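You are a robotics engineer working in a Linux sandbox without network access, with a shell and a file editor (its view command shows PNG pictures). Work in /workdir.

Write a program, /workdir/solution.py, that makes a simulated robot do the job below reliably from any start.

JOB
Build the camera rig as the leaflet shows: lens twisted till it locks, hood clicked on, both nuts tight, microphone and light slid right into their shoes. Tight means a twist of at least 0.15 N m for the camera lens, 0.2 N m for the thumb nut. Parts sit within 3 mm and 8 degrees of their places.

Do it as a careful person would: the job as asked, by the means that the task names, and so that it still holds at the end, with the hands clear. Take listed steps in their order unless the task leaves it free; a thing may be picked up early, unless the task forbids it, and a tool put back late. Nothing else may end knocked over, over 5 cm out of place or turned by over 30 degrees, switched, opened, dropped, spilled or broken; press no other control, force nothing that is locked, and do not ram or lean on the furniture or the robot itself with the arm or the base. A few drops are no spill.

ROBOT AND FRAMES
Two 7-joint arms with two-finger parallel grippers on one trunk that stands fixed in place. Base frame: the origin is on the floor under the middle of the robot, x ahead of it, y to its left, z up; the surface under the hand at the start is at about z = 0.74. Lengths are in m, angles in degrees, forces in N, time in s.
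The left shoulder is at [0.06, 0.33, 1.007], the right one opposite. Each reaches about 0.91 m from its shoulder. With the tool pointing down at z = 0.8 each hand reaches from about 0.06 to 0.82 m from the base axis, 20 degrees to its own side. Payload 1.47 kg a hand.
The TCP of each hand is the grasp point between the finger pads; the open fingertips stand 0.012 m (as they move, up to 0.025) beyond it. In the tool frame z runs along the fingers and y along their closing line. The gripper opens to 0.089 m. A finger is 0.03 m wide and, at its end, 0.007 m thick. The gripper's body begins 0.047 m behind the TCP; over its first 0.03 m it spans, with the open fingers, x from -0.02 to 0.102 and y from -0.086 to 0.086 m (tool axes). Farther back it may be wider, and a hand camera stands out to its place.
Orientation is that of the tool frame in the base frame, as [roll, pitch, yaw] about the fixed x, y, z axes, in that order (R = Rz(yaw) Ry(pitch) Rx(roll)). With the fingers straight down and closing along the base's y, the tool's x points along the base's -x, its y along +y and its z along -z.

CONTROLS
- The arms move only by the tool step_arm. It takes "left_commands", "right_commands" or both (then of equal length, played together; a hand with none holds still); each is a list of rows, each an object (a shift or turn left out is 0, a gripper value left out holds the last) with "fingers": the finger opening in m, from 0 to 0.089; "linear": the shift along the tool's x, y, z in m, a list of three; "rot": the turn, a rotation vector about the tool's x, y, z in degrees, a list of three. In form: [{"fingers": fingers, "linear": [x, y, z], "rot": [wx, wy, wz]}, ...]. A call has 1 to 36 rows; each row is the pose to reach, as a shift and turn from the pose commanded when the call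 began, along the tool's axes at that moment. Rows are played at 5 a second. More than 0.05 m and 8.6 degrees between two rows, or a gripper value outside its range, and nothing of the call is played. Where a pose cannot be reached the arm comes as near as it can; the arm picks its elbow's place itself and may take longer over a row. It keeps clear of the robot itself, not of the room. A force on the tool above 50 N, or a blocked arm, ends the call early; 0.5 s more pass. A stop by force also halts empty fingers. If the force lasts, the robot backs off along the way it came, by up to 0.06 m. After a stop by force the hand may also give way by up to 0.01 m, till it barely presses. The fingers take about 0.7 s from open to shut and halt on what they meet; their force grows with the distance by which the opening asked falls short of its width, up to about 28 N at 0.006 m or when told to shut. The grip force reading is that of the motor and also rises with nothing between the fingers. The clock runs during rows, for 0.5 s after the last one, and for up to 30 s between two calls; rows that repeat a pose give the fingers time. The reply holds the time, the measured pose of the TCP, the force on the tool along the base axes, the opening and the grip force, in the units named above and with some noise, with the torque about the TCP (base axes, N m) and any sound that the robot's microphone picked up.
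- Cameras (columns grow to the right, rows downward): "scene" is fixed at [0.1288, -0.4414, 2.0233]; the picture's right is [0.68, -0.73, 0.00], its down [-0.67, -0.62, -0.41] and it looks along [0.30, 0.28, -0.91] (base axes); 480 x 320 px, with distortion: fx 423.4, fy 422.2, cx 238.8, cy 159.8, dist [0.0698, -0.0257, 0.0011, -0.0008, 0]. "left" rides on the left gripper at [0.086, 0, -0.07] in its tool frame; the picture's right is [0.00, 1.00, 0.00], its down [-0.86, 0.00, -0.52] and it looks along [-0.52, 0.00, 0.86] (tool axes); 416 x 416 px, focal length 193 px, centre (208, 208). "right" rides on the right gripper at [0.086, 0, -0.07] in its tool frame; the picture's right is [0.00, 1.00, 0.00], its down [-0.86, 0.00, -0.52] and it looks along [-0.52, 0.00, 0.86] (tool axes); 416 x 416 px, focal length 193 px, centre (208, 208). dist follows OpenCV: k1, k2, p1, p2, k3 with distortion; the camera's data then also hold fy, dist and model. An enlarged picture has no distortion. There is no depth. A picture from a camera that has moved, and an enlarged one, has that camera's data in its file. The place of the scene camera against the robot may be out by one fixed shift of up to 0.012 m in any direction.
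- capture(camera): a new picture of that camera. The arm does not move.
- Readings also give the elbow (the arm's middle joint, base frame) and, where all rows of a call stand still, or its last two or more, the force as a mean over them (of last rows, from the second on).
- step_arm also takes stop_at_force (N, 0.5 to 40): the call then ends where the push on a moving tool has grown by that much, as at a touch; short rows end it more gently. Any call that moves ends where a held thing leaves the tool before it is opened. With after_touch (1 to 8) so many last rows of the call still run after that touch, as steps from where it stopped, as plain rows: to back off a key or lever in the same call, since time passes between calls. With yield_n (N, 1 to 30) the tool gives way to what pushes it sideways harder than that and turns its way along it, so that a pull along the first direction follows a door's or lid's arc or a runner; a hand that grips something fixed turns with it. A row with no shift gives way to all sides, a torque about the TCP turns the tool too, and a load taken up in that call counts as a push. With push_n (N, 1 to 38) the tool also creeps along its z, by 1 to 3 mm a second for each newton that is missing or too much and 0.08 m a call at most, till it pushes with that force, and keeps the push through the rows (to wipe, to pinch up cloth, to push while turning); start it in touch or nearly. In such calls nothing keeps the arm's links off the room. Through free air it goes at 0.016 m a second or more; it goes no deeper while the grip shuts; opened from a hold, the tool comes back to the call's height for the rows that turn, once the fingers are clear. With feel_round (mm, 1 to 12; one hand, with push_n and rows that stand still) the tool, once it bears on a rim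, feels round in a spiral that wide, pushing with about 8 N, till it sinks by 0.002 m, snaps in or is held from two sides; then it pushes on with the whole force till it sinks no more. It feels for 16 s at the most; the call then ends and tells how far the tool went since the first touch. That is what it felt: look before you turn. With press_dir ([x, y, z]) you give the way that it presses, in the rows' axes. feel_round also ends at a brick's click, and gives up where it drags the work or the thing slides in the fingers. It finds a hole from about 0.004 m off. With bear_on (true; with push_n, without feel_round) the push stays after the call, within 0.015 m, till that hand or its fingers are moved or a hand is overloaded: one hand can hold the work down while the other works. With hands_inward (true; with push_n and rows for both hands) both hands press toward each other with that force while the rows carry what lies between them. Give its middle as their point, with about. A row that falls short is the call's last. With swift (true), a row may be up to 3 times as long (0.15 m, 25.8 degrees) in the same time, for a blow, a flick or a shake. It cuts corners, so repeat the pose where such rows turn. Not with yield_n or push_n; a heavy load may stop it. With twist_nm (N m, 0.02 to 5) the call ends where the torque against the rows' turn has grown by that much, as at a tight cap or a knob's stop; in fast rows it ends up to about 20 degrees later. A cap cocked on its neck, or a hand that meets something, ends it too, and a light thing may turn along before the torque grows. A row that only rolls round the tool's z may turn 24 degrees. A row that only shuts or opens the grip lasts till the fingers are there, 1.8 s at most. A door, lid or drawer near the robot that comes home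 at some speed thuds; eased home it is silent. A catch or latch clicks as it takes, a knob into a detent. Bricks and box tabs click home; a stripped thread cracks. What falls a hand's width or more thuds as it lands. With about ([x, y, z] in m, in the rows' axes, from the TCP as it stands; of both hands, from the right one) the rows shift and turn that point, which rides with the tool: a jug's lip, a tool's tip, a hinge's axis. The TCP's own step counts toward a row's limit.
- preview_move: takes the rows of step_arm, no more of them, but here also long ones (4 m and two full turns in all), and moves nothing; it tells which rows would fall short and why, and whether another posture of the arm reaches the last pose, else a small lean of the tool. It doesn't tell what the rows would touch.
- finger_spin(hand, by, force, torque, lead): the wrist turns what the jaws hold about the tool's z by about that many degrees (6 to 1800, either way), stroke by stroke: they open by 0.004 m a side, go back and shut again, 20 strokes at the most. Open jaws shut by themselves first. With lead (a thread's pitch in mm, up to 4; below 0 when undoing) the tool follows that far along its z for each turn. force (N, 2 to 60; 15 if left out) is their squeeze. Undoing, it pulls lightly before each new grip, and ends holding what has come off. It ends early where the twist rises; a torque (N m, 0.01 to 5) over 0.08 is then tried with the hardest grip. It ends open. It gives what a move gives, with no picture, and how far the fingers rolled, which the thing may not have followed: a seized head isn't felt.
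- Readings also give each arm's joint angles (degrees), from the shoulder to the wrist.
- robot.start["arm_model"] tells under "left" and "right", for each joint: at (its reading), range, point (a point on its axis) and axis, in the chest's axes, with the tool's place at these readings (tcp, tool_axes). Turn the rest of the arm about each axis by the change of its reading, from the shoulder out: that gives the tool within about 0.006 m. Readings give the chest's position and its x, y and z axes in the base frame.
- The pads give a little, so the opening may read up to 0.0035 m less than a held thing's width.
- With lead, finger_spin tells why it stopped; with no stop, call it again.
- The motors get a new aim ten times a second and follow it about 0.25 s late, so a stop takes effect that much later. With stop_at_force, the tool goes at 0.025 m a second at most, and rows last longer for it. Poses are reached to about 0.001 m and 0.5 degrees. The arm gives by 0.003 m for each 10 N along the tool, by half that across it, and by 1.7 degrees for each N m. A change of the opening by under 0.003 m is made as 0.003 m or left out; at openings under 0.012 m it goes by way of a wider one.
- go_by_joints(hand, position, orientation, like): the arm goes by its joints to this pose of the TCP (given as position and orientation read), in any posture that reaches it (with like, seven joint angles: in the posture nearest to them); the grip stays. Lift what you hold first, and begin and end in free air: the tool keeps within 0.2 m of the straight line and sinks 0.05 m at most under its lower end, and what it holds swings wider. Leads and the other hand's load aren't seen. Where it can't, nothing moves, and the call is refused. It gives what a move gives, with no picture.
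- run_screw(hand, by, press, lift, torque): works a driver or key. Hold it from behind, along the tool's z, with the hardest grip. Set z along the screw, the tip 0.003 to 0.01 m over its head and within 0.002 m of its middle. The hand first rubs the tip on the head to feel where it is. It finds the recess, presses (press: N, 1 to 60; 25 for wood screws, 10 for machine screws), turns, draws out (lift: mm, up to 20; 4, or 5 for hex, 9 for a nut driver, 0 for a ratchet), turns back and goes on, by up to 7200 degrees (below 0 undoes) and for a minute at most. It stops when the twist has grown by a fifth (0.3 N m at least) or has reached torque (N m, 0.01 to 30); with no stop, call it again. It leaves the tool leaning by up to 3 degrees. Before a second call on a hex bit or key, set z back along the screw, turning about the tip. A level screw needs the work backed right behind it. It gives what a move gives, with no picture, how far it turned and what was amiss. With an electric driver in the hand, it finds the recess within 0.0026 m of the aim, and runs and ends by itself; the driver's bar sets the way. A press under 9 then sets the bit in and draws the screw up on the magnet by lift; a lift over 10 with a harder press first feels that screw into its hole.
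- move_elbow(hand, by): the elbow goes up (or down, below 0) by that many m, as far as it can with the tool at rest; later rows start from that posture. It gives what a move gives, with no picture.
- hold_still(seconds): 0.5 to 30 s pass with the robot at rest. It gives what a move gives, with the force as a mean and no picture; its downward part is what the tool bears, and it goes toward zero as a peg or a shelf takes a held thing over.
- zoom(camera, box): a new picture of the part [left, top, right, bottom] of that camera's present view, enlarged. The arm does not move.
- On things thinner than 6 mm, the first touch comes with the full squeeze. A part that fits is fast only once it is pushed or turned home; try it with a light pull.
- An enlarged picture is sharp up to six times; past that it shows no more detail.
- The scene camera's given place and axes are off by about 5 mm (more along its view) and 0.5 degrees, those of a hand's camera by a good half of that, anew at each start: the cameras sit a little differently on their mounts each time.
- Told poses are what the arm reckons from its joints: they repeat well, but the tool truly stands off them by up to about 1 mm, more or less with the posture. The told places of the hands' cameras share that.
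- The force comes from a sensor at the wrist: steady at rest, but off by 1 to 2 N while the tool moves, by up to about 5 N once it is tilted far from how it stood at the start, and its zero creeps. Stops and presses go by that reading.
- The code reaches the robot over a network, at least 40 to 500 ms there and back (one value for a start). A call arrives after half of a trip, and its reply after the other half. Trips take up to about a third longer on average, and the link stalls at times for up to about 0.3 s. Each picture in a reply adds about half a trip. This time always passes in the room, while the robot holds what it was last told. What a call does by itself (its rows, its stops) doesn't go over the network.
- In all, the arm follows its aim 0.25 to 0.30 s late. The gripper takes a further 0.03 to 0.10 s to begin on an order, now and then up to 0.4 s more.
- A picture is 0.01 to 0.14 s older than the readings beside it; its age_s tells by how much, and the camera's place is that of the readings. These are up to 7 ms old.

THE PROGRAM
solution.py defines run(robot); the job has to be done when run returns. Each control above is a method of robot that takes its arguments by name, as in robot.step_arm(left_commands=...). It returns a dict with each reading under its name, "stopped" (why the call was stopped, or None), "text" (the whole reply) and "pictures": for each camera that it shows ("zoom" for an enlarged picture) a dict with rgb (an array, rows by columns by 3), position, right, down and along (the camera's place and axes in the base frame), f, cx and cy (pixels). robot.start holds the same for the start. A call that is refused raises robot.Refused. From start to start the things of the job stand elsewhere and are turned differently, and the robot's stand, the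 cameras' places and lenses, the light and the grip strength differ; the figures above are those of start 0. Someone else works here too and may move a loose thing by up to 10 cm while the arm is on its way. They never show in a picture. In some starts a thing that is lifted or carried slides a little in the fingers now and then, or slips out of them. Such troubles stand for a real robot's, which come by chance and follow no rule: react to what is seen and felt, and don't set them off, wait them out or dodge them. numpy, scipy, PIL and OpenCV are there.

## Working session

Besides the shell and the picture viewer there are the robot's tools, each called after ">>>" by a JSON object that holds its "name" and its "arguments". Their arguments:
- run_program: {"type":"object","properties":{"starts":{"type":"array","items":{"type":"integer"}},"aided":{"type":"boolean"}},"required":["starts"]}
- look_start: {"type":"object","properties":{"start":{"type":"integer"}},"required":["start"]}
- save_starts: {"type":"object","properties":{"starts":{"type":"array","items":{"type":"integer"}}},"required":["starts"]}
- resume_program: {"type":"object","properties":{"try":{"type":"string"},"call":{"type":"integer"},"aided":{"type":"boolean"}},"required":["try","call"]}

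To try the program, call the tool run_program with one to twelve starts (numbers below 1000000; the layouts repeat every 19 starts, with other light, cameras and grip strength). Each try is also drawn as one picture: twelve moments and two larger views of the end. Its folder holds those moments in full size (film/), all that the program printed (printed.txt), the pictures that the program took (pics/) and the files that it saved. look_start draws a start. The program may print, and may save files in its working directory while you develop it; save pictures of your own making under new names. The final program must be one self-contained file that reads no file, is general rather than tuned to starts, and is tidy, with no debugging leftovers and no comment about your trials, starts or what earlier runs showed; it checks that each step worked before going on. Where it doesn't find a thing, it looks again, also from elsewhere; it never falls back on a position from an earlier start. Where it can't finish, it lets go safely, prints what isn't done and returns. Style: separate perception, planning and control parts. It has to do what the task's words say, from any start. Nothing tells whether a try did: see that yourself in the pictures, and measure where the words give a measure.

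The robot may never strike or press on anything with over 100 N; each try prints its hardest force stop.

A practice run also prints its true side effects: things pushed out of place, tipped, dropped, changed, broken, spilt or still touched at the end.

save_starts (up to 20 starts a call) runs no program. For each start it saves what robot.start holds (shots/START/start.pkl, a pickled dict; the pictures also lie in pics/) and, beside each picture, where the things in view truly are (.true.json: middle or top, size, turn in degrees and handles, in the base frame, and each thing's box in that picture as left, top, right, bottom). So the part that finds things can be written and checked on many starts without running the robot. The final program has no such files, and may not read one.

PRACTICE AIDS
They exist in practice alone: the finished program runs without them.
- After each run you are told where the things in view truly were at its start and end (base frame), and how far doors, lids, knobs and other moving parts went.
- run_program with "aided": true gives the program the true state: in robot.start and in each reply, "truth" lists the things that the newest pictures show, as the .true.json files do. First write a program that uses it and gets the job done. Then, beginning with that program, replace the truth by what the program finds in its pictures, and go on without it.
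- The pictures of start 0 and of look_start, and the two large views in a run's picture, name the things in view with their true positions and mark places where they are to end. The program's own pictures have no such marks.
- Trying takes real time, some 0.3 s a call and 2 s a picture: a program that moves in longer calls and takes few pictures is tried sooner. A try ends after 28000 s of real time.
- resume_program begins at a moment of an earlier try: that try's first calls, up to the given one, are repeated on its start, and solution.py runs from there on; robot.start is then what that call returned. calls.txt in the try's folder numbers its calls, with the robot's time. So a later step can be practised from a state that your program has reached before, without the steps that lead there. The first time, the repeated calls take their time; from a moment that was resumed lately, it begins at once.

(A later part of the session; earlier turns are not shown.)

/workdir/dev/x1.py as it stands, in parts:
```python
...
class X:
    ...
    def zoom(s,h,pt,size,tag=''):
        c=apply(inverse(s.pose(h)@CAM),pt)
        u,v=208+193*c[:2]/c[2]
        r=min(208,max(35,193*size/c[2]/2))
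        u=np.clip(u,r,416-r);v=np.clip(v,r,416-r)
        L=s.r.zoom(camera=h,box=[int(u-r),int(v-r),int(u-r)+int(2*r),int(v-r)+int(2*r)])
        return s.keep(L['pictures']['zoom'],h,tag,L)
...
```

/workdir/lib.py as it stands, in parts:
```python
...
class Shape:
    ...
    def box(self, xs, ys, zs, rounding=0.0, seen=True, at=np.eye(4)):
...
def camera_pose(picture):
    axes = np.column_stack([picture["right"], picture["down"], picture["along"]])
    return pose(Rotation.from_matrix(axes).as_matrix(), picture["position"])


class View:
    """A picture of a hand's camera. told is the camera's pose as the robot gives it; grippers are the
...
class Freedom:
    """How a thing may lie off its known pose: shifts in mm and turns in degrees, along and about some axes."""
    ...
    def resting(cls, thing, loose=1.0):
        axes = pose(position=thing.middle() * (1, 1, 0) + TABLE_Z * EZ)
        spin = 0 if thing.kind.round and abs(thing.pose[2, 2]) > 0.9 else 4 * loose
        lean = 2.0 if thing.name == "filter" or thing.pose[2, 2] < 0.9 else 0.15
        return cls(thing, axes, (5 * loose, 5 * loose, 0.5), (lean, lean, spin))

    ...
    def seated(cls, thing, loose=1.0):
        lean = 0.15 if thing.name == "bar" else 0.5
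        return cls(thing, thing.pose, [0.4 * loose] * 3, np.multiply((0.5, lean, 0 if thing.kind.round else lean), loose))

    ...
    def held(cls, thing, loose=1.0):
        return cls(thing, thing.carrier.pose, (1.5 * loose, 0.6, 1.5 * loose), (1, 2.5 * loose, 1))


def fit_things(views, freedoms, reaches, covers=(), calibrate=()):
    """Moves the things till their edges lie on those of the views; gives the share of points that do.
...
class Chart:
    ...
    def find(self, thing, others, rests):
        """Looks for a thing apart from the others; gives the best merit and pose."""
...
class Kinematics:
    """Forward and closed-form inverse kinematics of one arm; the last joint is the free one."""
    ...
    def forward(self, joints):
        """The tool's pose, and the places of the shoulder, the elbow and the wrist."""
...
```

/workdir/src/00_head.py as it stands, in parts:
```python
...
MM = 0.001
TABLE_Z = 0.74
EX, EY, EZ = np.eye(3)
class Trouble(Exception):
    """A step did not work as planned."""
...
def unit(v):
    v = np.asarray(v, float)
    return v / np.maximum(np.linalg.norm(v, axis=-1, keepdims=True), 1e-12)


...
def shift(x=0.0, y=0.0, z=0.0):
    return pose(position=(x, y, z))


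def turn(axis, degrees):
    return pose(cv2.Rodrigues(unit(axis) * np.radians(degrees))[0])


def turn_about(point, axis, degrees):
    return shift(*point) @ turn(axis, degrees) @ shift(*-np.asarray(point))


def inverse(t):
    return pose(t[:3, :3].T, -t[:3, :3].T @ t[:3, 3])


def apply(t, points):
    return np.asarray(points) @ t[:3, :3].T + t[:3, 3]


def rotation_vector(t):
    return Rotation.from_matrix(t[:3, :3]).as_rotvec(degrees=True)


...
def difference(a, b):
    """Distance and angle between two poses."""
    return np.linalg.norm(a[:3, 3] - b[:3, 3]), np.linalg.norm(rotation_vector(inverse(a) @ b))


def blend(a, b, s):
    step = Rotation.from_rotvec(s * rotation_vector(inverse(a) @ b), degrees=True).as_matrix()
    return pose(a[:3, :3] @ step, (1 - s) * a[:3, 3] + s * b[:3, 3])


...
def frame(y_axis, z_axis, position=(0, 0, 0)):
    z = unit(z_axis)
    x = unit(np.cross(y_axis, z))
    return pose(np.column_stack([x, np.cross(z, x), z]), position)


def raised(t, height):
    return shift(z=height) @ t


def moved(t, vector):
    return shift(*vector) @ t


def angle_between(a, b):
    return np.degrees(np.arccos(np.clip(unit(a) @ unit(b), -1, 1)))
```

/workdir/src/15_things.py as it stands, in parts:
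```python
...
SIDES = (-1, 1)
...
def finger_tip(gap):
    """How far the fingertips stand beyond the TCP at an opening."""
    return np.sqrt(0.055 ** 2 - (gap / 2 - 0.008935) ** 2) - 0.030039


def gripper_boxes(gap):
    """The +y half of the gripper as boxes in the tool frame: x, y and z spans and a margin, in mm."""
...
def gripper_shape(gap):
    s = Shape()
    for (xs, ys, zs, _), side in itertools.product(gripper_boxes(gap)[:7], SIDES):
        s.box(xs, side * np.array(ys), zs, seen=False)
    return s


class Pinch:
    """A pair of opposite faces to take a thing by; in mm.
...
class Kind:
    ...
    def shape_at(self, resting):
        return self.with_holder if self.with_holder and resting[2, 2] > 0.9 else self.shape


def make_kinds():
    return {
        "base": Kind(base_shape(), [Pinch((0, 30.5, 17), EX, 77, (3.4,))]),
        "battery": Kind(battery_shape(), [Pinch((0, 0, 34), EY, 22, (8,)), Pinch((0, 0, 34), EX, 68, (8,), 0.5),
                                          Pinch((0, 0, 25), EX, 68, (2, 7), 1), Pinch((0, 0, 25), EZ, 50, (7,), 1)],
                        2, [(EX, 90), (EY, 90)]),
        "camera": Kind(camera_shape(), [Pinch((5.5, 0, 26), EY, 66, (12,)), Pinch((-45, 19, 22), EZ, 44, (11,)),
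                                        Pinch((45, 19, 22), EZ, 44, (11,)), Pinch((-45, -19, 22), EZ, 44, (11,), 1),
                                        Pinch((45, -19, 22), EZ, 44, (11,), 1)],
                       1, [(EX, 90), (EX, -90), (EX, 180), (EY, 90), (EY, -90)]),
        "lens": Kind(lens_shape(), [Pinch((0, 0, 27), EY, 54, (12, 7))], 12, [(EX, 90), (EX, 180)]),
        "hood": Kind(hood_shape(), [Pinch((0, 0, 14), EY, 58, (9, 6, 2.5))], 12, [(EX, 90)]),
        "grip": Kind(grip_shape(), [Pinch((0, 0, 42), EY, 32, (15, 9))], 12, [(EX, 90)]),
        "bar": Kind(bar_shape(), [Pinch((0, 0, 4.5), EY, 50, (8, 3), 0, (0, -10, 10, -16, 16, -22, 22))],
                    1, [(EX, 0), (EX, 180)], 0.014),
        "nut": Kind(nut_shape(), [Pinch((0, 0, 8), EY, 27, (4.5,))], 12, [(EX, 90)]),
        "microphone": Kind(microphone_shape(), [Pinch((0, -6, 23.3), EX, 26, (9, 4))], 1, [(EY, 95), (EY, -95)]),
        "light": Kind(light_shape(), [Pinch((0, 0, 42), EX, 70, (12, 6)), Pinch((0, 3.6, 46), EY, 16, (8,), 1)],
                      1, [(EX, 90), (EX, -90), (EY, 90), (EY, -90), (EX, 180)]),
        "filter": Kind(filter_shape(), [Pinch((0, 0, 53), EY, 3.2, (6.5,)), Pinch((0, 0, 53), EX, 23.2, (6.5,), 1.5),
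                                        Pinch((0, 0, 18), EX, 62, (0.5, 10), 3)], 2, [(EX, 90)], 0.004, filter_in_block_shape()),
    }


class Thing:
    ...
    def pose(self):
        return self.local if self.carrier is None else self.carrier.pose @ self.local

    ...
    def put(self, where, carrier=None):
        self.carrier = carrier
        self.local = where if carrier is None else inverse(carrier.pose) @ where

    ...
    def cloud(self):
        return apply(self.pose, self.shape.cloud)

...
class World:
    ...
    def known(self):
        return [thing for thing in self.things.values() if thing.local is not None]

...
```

View /workdir/pics/m.png

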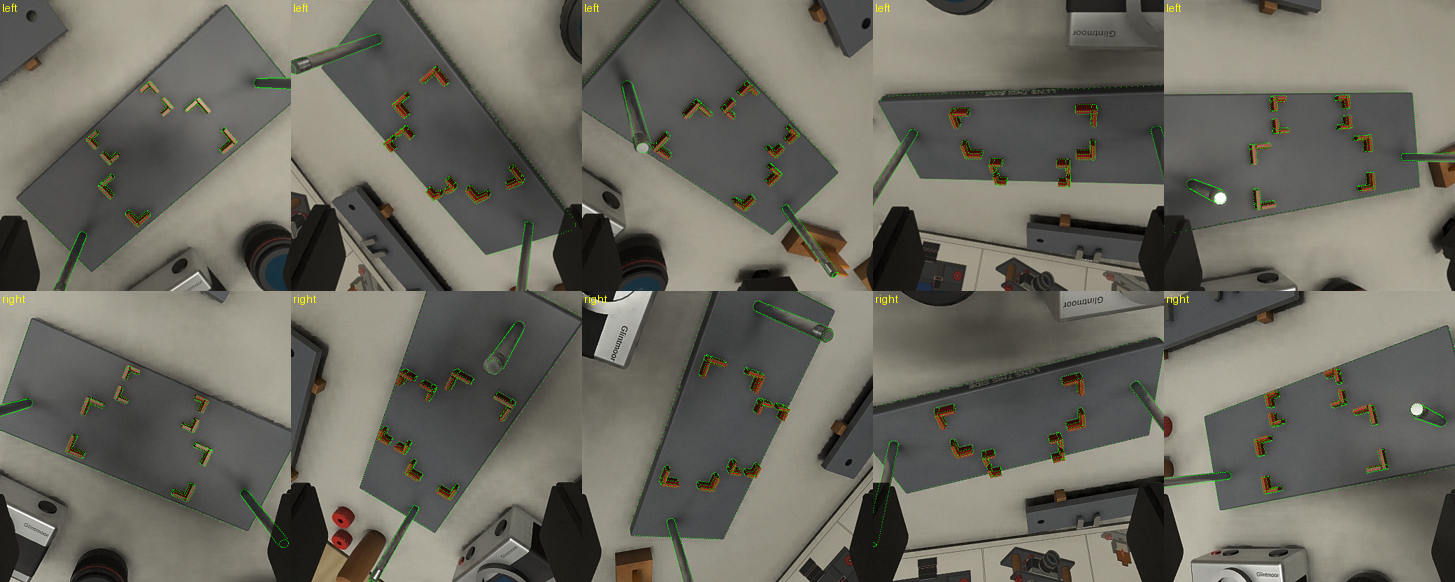

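```bash
cd /workdir && cat > src/36_eyes.py <<'E'


class Eyes:
    """Takes pictures with the hands' cameras and keeps the world's poses true to them."""

    SEEN = 0.5
    FAR, NEAR = (10, 7, 4, 2.5, 1.5, 1), (4, 2.5, 1.5, 1, 0.8)

    def __init__(self, robot, world):
        self.robot, self.world = robot, world
        for hand in world.hands:
            hand.mount = inverse(hand.pose) @ camera_pose(robot.start["pictures"][hand.name])

    def look(self, hand, points=None):
        """A view from a hand: all of its picture, or an enlarged part that holds the points."""
        if points is None:
            picture = self.robot.capture(camera=hand.name)["pictures"][hand.name]
        else:
            wide = self.robot.start["pictures"][hand.name]
            size = len(wide["rgb"])
            seen = apply(inverse(hand.pose @ hand.mount), points)
            pixels = np.clip(seen[:, :2] / np.maximum(seen[:, 2:], 0.02) * wide["f"] + size / 2, 0, size)
            side = int(np.clip(1.15 * np.ptp(pixels, axis=0).max() + 16, 70, size))
            left, top = (int(v) for v in np.clip((pixels.min(0) + pixels.max(0) - side) / 2, 0, size - side))
            picture = self.robot.zoom(camera=hand.name, box=[left, top, left + side, top + side])["pictures"]["zoom"]
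        hand.pose = camera_pose(picture) @ inverse(hand.mount)
        return View(picture, hand, [(gripper_shape(round(h.gap, 3)), h.pose) for h in self.world.hands])

    def fit(self, views, freedoms, reaches):
        return fit_things(views, freedoms, reaches, self.world.known())

    def best_fit(self, views, thing, freedom, starts, enough=0.7):
        """Fits a thing from several starting poses and keeps the best; gives its support."""
        best = (0.0, thing.pose)
        for start in starts:
            thing.put(start, thing.carrier)
            self.fit(views, [freedom(thing, 2)], self.FAR[:4])
            best = max(best, (self.fit(views, [freedom(thing)], self.NEAR[1:])[thing], thing.pose), key=lambda b: b[0])
            if best[0] > enough:
                break
        thing.put(best[1] if best[0] > self.SEEN else starts[0], thing.carrier)
        return best[0]

    def locate(self, views, thing):
        """Measures a thing on the table near its known pose, either way round; tells whether it is there."""
        here, middle = thing.pose, thing.middle()
        starts = [here] + [turn_about(middle, EZ, a) @ here for a in (8, -8) if not thing.kind.round]
        starts += [moved(here, 0.01 * way) for way in (EX, -EX, EY, -EY)]
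        support = self.best_fit(views, thing, Freedom.resting, starts)
        if thing.kind.fold == 1 and thing is not self.world.base:
            here = thing.pose
            support = self.best_fit(views, thing, Freedom.resting, [here, turn_about(thing.middle(), EZ, 180) @ here], 1)
        return support > self.SEEN

    def locate_held(self, views, thing):
        """Measures how a thing lies in the fingers, where it may have slid or swung."""
        tool, here = thing.carrier.pose, thing.pose
        slips = [shift(x, 0, z) @ turn_about((0, 0, 0.01), EY, a)
                 for a in (0, 12, -12, 25, -25, 45, -45) for x, z in ((0, 0), (0, 0.01), (0.01, 0), (-0.01, 0))]
        return self.best_fit(views, thing, Freedom.held, [tool @ s @ inverse(tool) @ here for s in slips], 0.62) > self.SEEN

    def locate_rig(self, views, host, held=None, loose=1.0):
        """Measures a host with all that it stands on, and a part held near it; gives each one's support."""
        freedoms = [Freedom.held(held)] if held else []
        while host.fitted:
            freedoms.append(Freedom.seated(host, loose))
            host, loose = host.carrier, 1.0
        self.fit(views, freedoms + [Freedom.resting(host, 2)], self.FAR[:3])
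        return self.fit(views, freedoms + [Freedom.resting(host)], self.NEAR)

    def calibrate(self, views):
        """Fits how the cameras truly sit on the hands, from views of the base; tells whether they agree."""
        base = self.world.base
        for reaches in ((13, 10, 7, 4, 3), self.NEAR):
            support = fit_things(views, [Freedom.resting(base)], reaches, (), {v.hand for v in views})[base]
        return support > 0.68

    def search(self, chart, things, rests=None):
        """Finds lost things in a chart, the large ones first; those that don't show stay lost."""
        for thing in sorted(things, key=lambda t: -t.kind.radius):
            merit, where = chart.find(thing, self.world.known(), thing.kind.rests[:rests])
            if merit > 0.3:
                thing.put(where)
E
cat > src/45_plan.py <<'E'


# ======================================================================================
# Planning: clearances, grasps and ways
# ======================================================================================

GATE_Z = 1.0
WIDEST = 0.088
DOWN = pose(np.diag([-1.0, 1.0, -1.0]))


@functools.cache
def gripper_arrays(gap):
    spans = np.array([box[:3] for box in gripper_boxes(gap)]) * MM
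    return spans.mean(2), np.ptp(spans, axis=2) / 2, np.array([box[3] for box in gripper_boxes(gap)]) * MM


def clearance(tool, gap, points, table=True):
    """How far the gripper keeps from the points and the table beyond its margins, up to 0.02."""
    middle, half, margin = gripper_arrays(round(gap, 3))
    p = (points - tool[:3, 3]) @ tool[:3, :3]
    p[:, 1] = np.abs(p[:, 1])
    p = p[(np.abs(p[:, 0] - 0.025) < 0.11) & (p[:, 1] < 0.12) & (np.abs(p[:, 2] + 0.135) < 0.185)]
    least = 0.02
    if len(p):
        least = (np.linalg.norm(np.maximum(np.abs(p[:, None] - middle) - half, 0), axis=2) - margin).min()
    if table:
        up = tool[2, :3] * (1, -np.sign(tool[2, 1]), 1)
        least = min(least, (tool[2, 3] + middle @ up - half @ np.abs(up) - 1.5 * margin - TABLE_Z).min())
    return min(least, 0.02)


def gripper_cloud(tool, gap):
    """Points along the edges and over the faces of a gripper, with its margins."""
    middle, half, margin = gripper_arrays(round(gap, 3))
    points = []
    for m, h in zip(middle, half + margin[:, None]):
        grid = np.stack(np.meshgrid(*[np.linspace(-1, 1, int(a / 0.007) + 2) for a in h]), -1).reshape(-1, 3)
        points.append(m + h * grid[np.abs(grid).max(1) == 1])
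    points = np.vstack(points)
    return apply(tool, np.vstack([points, points * (1, -1, 1)]))


def in_between(poses, stride=0.02):
    """The poses with more between them."""
    result = [poses[0]]
    for a, b in zip(poses, poses[1:]):
        n = int(max(np.array(difference(a, b)) / (stride, 20))) + 1
        result += [blend(a, b, (k + 1) / n) for k in range(n)]
    return result


class Grasp:
    """A way to hold a thing: the tool's pose in the thing's frame, the width between the pads, a cost."""

    def __init__(self, tool, width, cost=0.0):
        self.tool, self.width, self.cost = tool, width, cost

    def opening(self, room):
        return min(self.width + room, WIDEST)


@functools.cache
def grasps_of(kind, pinches=None):
    """The grasps that the pinches allow without the gripper touching the thing elsewhere."""
    found = []
    for pinch in pinches or kind.pinches:
        first = -EY if pinch.axis[2] else -EZ
        for angle, flip, lean, (rank, depth) in itertools.product(
                range(0, 181 if kind.round else 360, 15), SIDES, pinch.leans, enumerate(pinch.depths)):
            tool = (frame(flip * pinch.axis, turn(pinch.axis, angle)[:3, :3] @ first, pinch.middle)
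                    @ turn(EX, lean) @ shift(z=depth - finger_tip(pinch.width)))
            if clearance(tool, min(pinch.width + 0.008, WIDEST), kind.cloud, False) > 0:
                found.append(Grasp(tool, pinch.width, pinch.cost + 0.5 * rank + abs(lean) / 8))
    return found


class Reach:
    """A checked way for a hand: poses from a gate in free air inward, and the posture at the gate."""

    def __init__(self, hand, poses, joints, gap):
        self.hand, self.poses, self.joints, self.gap = hand, poses, joints, gap
        self.grasp, self.twin = None, np.eye(4)


class Site:
    """Where a thing is to go. way lists its poses there, from outside in, as moves in its seat's frame."""

    def __init__(self, seat, way, upright=False):
        self.seat, self.way, self.upright = seat, way, upright

    def tools(self, grasp, twin):
        return [self.seat @ move @ twin @ grasp.tool for move in self.way]


class Planner:
    """Finds grasps, ways and viewpoints that the arms can reach and that keep clear of all that is known."""

    PICK_ROOMS, RELEASE_ROOM = (0.018, 0.01), 0.009
    MEETING = np.array([0.42, 0.0, 1.03])

    def __init__(self, world, start):
        self.world = world
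        self.kin = {hand: Kinematics(start, hand.name) for hand in world.hands}
        self.homes = {}
        for hand in world.hands:
            home = shift(0.33, 0.42 * hand.side, 1.1) @ turn(EZ, 180) @ DOWN
            self.homes[hand] = Reach(hand, [home], self.kin[hand].best(home)[0], WIDEST)

    def obstacles(self, without=None):
        standing = [t for t in self.world.known() if t is not without and not isinstance(t.carrier, Hand)]
        return np.vstack([self.world.clutter] + [t.cloud() for t in standing])

    def links(self, hand, joints):
        """Points along the middle of an arm, from the shoulder to the wrist."""
        tool, places = self.kin[hand].forward(joints)
        places = np.vstack([places, apply(tool, (0, 0, -0.22))])
        return np.vstack([np.linspace(a, b, 6) for a, b in zip(places, places[1:])])

    def apart(self, hand, joints, gap, other_joints, other_gap):
        """Whether the two arms keep clear of each other in these postures."""
        tools = self.kin[hand].forward(joints)[0], self.kin[hand.other].forward(other_joints)[0]
        links = self.links(hand, joints), self.links(hand.other, other_joints)
        if cKDTree(links[0]).query(links[1])[0].min() < 0.15:
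            return False
        if np.linalg.norm(tools[0][:3, 3] - tools[1][:3, 3]) > 0.5:
            return True
        clouds = gripper_cloud(tools[0], gap), gripper_cloud(tools[1], other_gap)
        return (clearance(tools[0], gap, clouds[1], False) > 0
                and min(cKDTree(links[k]).query(clouds[1 - k][::4])[0].min() for k in (0, 1)) > 0.075)

    def ease(self, hand, tool):
        return self.kin[hand].best(tool)[1]

    def postures(self, hand, poses, last=None):
        """Postures along poses that end in the easiest one; None where the arm can't follow."""
        chain = [self.kin[hand].best(poses[-1], last, 3)[0]]
        for tool in in_between(poses, 0.05)[-2::-1]:
            if chain[0] is None:
                break
            joints = self.kin[hand].best(tool, chain[0], 40)[0]
            chain.insert(0, joints if joints is not None and np.abs(joints - chain[0]).max() < 45 else None)
        return None if chain[0] is None else chain

    def gate(self, hand, tool):
        """A pose in free air over a pose, drawn toward the shoulder where that is far."""
        inward = unit((self.kin[hand].shoulder - tool[:3, 3]) * (1, 1, 0))
        gates = [moved(tool, pull * inward + max(GATE_Z - tool[2, 3], 0) * EZ) for pull in np.arange(0, 0.2, 0.04)]
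        return min(enumerate(gates), key=lambda g: self.ease(hand, g[1]) + 0.7 * g[0])[1]

    def reach(self, hand, poses, gap, points):
        """Checks a way inward from the gate over its first pose."""
        poses = [self.gate(hand, poses[0])] + list(poses)
        if any(clearance(tool, gap, points) < 0 for tool in in_between(poses)):
            return None
        chain = self.postures(hand, poses)
        return chain and Reach(hand, poses, chain[0], gap)

    def swing_is_free(self, hand, start, end):
        """Whether an arm, with its load, can go between two postures by its joints."""
        points, load = self.obstacles(), self.world.load(hand)
        tree = cKDTree(points)
        for joints in np.linspace(start, end, int(np.abs(end - start).max() / 10) + 3)[1:-1]:
            tool = self.kin[hand].forward(joints)[0]
            if (clearance(tool, hand.gap, points) < 0.012 or tree.query(self.links(hand, joints))[0].min() < 0.09
                    or not self.apart(hand, joints, hand.gap, hand.other.joints, hand.other.gap)
                    or load and tree.query(apply(tool @ load.local, load.kind.cloud[::7]))[0].min() < 0.025):
                return False
        return True

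    # ---- taking and placing

    def rate(self, hand, tools, gap, points):
        """The cost of standing at some poses: awkward postures, little room, a tilted tool."""
        if max(tool[2, 2] for tool in tools) > -0.05:
            return np.inf
        room = 0.02
        for tool in tools:
            room = min(room, clearance(tool, gap, points))
            if room < 0:
                return np.inf
        return max(self.ease(hand, tool) for tool in tools) + max(1 - room / 0.006, 0) + 1.5 * (1 + tools[-1][2, 2])

    def pick_costs(self, thing, where, hand, grasp, points):
        """The ways to take a thing with a grasp, as (cost, tool pose, opening), the best first."""
        options = []
        for twin in thing.kind.twins:
            tool = where @ twin @ grasp.tool
            for rank, room in enumerate(self.PICK_ROOMS):
                cost = self.rate(hand, [tool], grasp.opening(room), points) + rank
                if cost < np.inf:
                    options.append((cost + grasp.cost, tool, grasp.opening(room)))
                    break
        return sorted(options, key=lambda o: o[0])

    def pick_reach(self, hand, grasp, options, points):
        for _, tool, gap in options[:4]:
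            reach = self.reach(hand, [tool @ shift(z=-0.085), tool], gap, points)
            if reach and self.reach(hand, [raised(tool, 0.09), tool], grasp.opening(0.003), points):
                reach.grasp = grasp
                return reach
        return None

    def place_costs(self, thing, site, hand, grasp, points):
        """The ways to bring a thing to a site with a grasp, as (cost, twin), the best first."""
        options = []
        for twin in thing.kind.twins:
            tools = site.tools(grasp, twin)
            if not site.upright or tools[-1][2, 2] < -0.99:
                options.append((self.rate(hand, tools[:0:-1], grasp.opening(self.RELEASE_ROOM), points), twin))
        return sorted((o for o in options if o[0] < np.inf), key=lambda o: o[0])

    def place_reach(self, site, hand, grasp, options, points):
        gap = grasp.opening(self.RELEASE_ROOM)
        for _, twin in options[:4]:
            tools = site.tools(grasp, twin)
            reach = self.reach(hand, tools, gap, points)
            if reach and self.reach(hand, [tools[-1] @ shift(z=-0.06), tools[-1]], gap, points):
                reach.grasp, reach.twin = grasp, twin
                return reach
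        return None

    def holds(self, thing, where=None):
        """The hands and grasps that a thing is or can be held with, as (cost, hand, grasp, pick options)."""
        if where is None and isinstance(thing.carrier, Hand):
            return [(0.0, thing.carrier, Grasp(inverse(thing.local), thing.carrier.gap), None)]
        where = thing.pose if where is None else where
        points = np.vstack([self.obstacles(thing), apply(where, thing.kind.shape_at(where).cloud)])
        points = points[np.linalg.norm(points - where[:3, 3], axis=1) < 0.35]
        rated = [(hand, grasp, self.pick_costs(thing, where, hand, grasp, points))
                 for hand in self.world.hands for grasp in grasps_of(thing.kind)]
        return sorted(((o[0][0], hand, grasp, o) for hand, grasp, o in rated if o), key=lambda h: h[0])

    def direct(self, thing, holds, site):
        """A pick (None if it is held) and a placing by one hand."""
        points = self.obstacles(thing)
        near = points[np.linalg.norm(points - site.seat[:3, 3], axis=1) < 0.4]
        rated = [(cost, hand, grasp, picks, self.place_costs(thing, site, hand, grasp, near))
                 for cost, hand, grasp, picks in holds]
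        for _, hand, grasp, picks, places in sorted((r for r in rated if r[4]), key=lambda r: r[0] + r[4][0][0])[:25]:
            pick = picks and self.pick_reach(hand, grasp, picks, points)
            place = (pick or not picks) and self.place_reach(site, hand, grasp, places, points)
            if place:
                return pick, None, place
        return None

    def meeting(self, giver, given, taker, taken):
        """Reaches for two hands to a place in the air where one takes a thing from the other."""
        ways = {giver: given.tool[:3, 2], taker: taken.tool[:3, 2]}
        left, right = (ways[hand] for hand in self.world.hands)
        centre = (given.tool[:3, 3] + taken.tool[:3, 3]) / 2
        options = []
        for lean, swing, out in itertools.product((0, 25, 50, -25), (0, 25, -25), (0, 0.06)):
            where = (shift(*self.MEETING + out * EX) @ turn(EZ, swing) @ turn(EY, -lean) @ frame(EY, -EZ)
                     @ inverse(frame(right - left, left + right, centre)))
            options.append((self.ease(giver, where @ given.tool) + self.ease(taker, where @ taken.tool), where))
        for _, where in sorted(options, key=lambda o: o[0])[:3]:
            tools = where @ given.tool, where @ taken.tool
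            give = self.postures(giver, [tools[0] @ shift(z=-0.12), tools[0]])
            take = self.postures(taker, [tools[1] @ shift(z=-0.12), tools[1]])
            if give and take and self.apart(giver, give[-1], given.opening(0.012), take[-1], taken.opening(0.014)):
                reaches = (Reach(giver, [tools[0]], give[-1], given.opening(0.012)),
                           Reach(taker, [tools[1] @ shift(z=-0.12), tools[1]], take[0], taken.opening(0.014)))
                reaches[0].grasp, reaches[1].grasp = given, taken
                return reaches
        return None

    def relayed(self, thing, holds, site):
        """A pick, a meeting of the hands and a placing by the second hand."""
        points = self.obstacles(thing)
        near = points[np.linalg.norm(points - site.seat[:3, 3], axis=1) < 0.4]
        places = [(hand, grasp, self.place_costs(thing, site, hand, grasp, near))
                  for hand in self.world.hands for grasp in grasps_of(thing.kind)]
        pairs = [(first[0] + second[2][0][0] + second[1].cost, first, second) for first in holds[:30] for second in places
                 if second[2] and second[0] is not first[1]
                 and 70 < angle_between(first[2].tool[:3, 2], second[1].tool[:3, 2]) < 150]
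        for _, (_, giver, given, picks), (taker, taken, options) in sorted(pairs, key=lambda p: p[0])[:300]:
            clouds = [gripper_cloud(given.tool @ shift(z=-back), given.opening(0.012)) for back in (0, 0.02)]
            if min(clearance(taken.tool @ shift(z=-back), taken.opening(0.014), np.vstack(clouds), False)
                   for back in (0, 0.02)) < 0.002:
                continue
            meeting = self.meeting(giver, given, taker, taken)
            pick = meeting and picks and self.pick_reach(giver, given, picks, points)
            place = meeting and (pick or not picks) and self.place_reach(site, taker, taken, options, points)
            if place:
                return pick, meeting, place
        return None

    def transfer(self, thing, site, where=None):
        """How to bring a thing to a site: a pick, a meeting and a placing; the first two may be None."""
        holds = self.holds(thing, where)
        return self.direct(thing, holds, site) or self.relayed(thing, holds, site)

    def front_zone(self):
        """Points in front of the base where the lens and the hood need room."""
        grid = np.mgrid[-0.045:0.046:0.01, -0.135:-0.05:0.01].reshape(2, -1).T
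        return apply(self.world.base.pose, np.column_stack([grid, 0 * grid[:, 0]]))

    def spots(self, thing):
        """Free places on the table to stand a thing, the handiest first."""
        base, bare = self.world.base, self.world.bare
        taken = cKDTree(np.vstack([self.obstacles(thing), self.front_zone()])[:, :2])
        radius = np.linalg.norm((thing.kind.cloud - thing.kind.middle)[:, :2], axis=1).max()
        places = bare[::11]
        places = places[places[:, 0] < base.pose[0, 3] + 0.05]
        room = np.minimum(taken.query(places)[0] - radius, 0.05)
        rim = radius * np.array([(np.cos(a), np.sin(a)) for a in np.linspace(0, 2 * np.pi, 8, endpoint=False)])
        good = (room > 0.012) & (cKDTree(bare).query(places[:, None] + rim)[0].max(1) < 0.003)
        costs = np.linalg.norm(places - (0.45, base.pose[1, 3] / 2), axis=1) - 6 * room
        chosen = []
        for place in places[good][np.argsort(costs[good])]:
            if all(np.linalg.norm(place - c) > 0.05 for c in chosen):
                chosen.append(place)
        return chosen[:8]

    # ---- looking and steadying

    def lookout(self, hand, point, ways, distance):
        """A viewpoint from which a hand's camera sees a point, looking along one of the ways."""
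        points, options = self.obstacles(), []
        for (rank, way), roll in itertools.product(enumerate(ways), range(0, 360, 30)):
            camera = frame(np.cross(way, (0.3, 1, 0.1)), way, point - distance * unit(way)) @ turn(EZ, roll)
            tool = camera @ turn(EX, -12) @ inverse(hand.mount)
            if tool[2, 2] < -0.3:
                options.append((self.ease(hand, tool) + 0.3 * rank, tool))
        for cost, tool in sorted(options, key=lambda o: o[0])[:20]:
            reach = cost < 8 and clearance(tool, WIDEST, points) > 0.019 and self.reach(hand, [tool], WIDEST, points)
            if reach and all(self.apart(hand, joints, WIDEST, hand.other.joints, hand.other.gap)
                             for joints in self.postures(hand, reach.poses)):
                return reach
        return None

    def steadying(self, hand, thing, pinches, busy):
        """A grasp that holds a fitted thing still and keeps clear of the other hand at its busy poses."""
        points, other = self.obstacles(), hand.other
        points = np.vstack([points] + [gripper_cloud(tool, other.gap + self.RELEASE_ROOM) for tool in busy])
        options = [(self.rate(hand, [thing.pose @ g.tool], g.opening(0.012), points) + g.cost, g)
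                   for g in grasps_of(thing.kind, pinches)]
        working = self.postures(other, [other.pose] + busy, other.joints) or [other.joints]
        for cost, grasp in sorted(options, key=lambda o: o[0])[:20]:
            tool, gap = thing.pose @ grasp.tool, grasp.opening(0.012)
            reach = cost < np.inf and self.reach(hand, [tool @ shift(z=-0.085), tool], gap, points)
            if reach and all(self.apart(hand, joints, gap, busy_joints, other.gap)
                             for joints in self.postures(hand, reach.poses)[::-2] for busy_joints in (other.joints, working[-1])):
                reach.grasp = grasp
                return reach
        return None
E
cat > src/60_arms.py <<'E'


# ======================================================================================
# Control: the arms
# ======================================================================================

class Arms:
    """The robot's calls, in poses of the base frame; every reply updates the hands."""

    def __init__(self, robot, hands):
        self.robot, self.hands = robot, hands
        self.read(robot.start)
        for hand in hands:
            hand.aim = hand.pose

    def read(self, reading):
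        self.reading = reading
        for hand in self.hands:
            rotation = Rotation.from_euler("xyz", reading[hand.name + "_orientation"], degrees=True)
            hand.pose = pose(rotation.as_matrix(), reading[hand.name + "_position"])
            hand.joints = np.array(reading[hand.name + "_joint angles"], float)
            hand.gap = float(np.clip(reading[hand.name + "_finger_gap"], 0, 0.089))

    def heard(self, *sounds):
        lines = [line for line in self.reading["text"].split("\n") if line.startswith("heard")]
        return any(sound in line for sound in sounds for line in lines)

    def call(self, control, **arguments):
        try:
            self.read(getattr(self.robot, control)(**arguments))
        except self.robot.Refused as refusal:
            raise Trouble(f"{control} was refused: {refusal}") from refusal
        stopped = self.reading["stopped"]
        if stopped and "passed its limit" in stopped:
            for hand in self.hands:
                hand.aim = hand.pose
            raise Trouble("a hand ran into something")
        return stopped

    def play(self, hand, poses, fingers=None, **options):
        """Plays one row for each pose; gives why the call stopped, or None."""
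        start = hand.aim
        rows = [{"linear": step[:3, 3].tolist(), "rot": rotation_vector(step).tolist()}
                for step in (inverse(start) @ p for p in poses)]
        if fingers is not None:
            rows[0]["fingers"] = float(fingers)
        stopped = self.call("step_arm", **{hand.name + "_commands": rows}, **options)
        if stopped and "row's line" in stopped:
            line = [blend(a, b, s) for a, b in zip([start] + poses, poses) for s in np.linspace(0, 1, 9)]
            hand.aim = min(line, key=lambda p: np.dot(difference(p, hand.pose), (1, MM)))
        elif stopped or {"push_n", "yield_n"} & set(options) or difference(hand.pose, poses[-1])[0] > 12 * MM:
            hand.aim = hand.pose
        else:
            hand.aim = poses[-1]
        return stopped

    def follow(self, hand, poses, stride=0.025, sweep=6.0, fingers=None, **options):
        """Goes along straight lines through the poses, by so many metres and degrees a row at most."""
        rows = []
        for a, b in zip([hand.aim] + poses, poses):
            n = int(max(np.array(difference(a, b)) / (stride, sweep))) + 1
            rows += [blend(a, b, (k + 1) / n) for k in range(n)]
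        rows.append(rows[-1])
        for k in range(0, len(rows), 34):
            stopped = self.play(hand, rows[k:k + 34], fingers, **options)
            if stopped:
                return stopped
        return None

    def glide(self, hand, poses, **options):
        """A move through free air, which has to arrive."""
        stopped = self.follow(hand, poses, **options)
        distance, angle = difference(hand.pose, poses[-1])
        if stopped or distance > 4 * MM or angle > 3:
            hand.aim = hand.pose
            raise Trouble(f"the {hand.name} hand did not get to its pose ({stopped or 'it fell short'})")

    def touch(self, hand, target, force, stride=0.004, **options):
        """Goes toward a pose till the push has grown by the force; tells whether it touched."""
        return bool(self.follow(hand, [target], stride, stop_at_force=force, **options))

    def swing(self, hand, target, joints):
        """Goes to a pose by the joints, into the posture given."""
        angles = Rotation.from_matrix(target[:3, :3]).as_euler("xyz", degrees=True)
        stopped = self.call("go_by_joints", hand=hand.name, position=target[:3, 3].tolist(),
                            orientation=angles.tolist(), like=joints.tolist())
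        arrived = not stopped and difference(hand.pose, target)[0] < 4 * MM
        hand.aim = target if arrived else hand.pose
        if not arrived:
            raise Trouble(f"the {hand.name} arm did not get to its pose ({stopped or 'it fell short'})")

    def set_fingers(self, hand, gap):
        self.play(hand, [hand.aim], gap)

    def feel(self, hand):
        """The force and the torque on a hand at rest."""
        self.call("hold_still", seconds=0.6)
        return np.array(self.reading[hand.name + "_mean force"]), np.array(self.reading[hand.name + "_ft_torque"])

    def press(self, hand, direction, force, poses=None, **options):
        """Presses along a direction of the base frame, standing still or along the poses."""
        way = hand.aim[:3, :3].T @ direction
        return self.play(hand, poses or [hand.aim] * 5, push_n=force, press_dir=way.tolist(), **options)

    def spin(self, hand, degrees, torque, lead):
        """Turns what the jaws hold about the tool's z, stroke by stroke; gives the robot's report."""
        self.call("finger_spin", hand=hand.name, by=degrees, force=28, torque=torque, lead=lead)
        hand.aim = hand.pose
        return self.reading["text"]
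E
python3 - <<'E'
p='/workdir/src/15_things.py'; s=open(p).read()
s=s.replace('[Pinch((0, 0, 42), EX, 70, (12, 6)),','[Pinch((0, 0, 30), EX, 70, (13, 4, -6)),')
open(p,'w').write(s)
E
grep -n "row's line\|measured one" -r runs/*/printed.txt | cut -d: -f3- | sed 's/.*stopped/stopped/' | cut -c1-300 | sort | uniq | head -5
```

```text
stopped in row 10 (right hand): the force on the tool changed by as much as was asked; the commanded pose now lies on the row's line, as far along as the tool got"]
stopped in row 2 (left hand): the force on the tool passed its limit at 56 N (the readings are from after the stop) (hand on the other arm); the commanded pose is now the measured one']
stopped in row 2 (right hand): the force on the tool changed by as much as was asked; the commanded pose now lies on the row's line, as far along as the tool got"]
stopped in row 2 (right hand): the torque grew by the amount asked; the commanded pose is now the measured one']
stopped in row 4 (left hand): the force on the tool changed by as much as was asked; the commanded pose now lies on the row's line, as far along as the tool got"]
```

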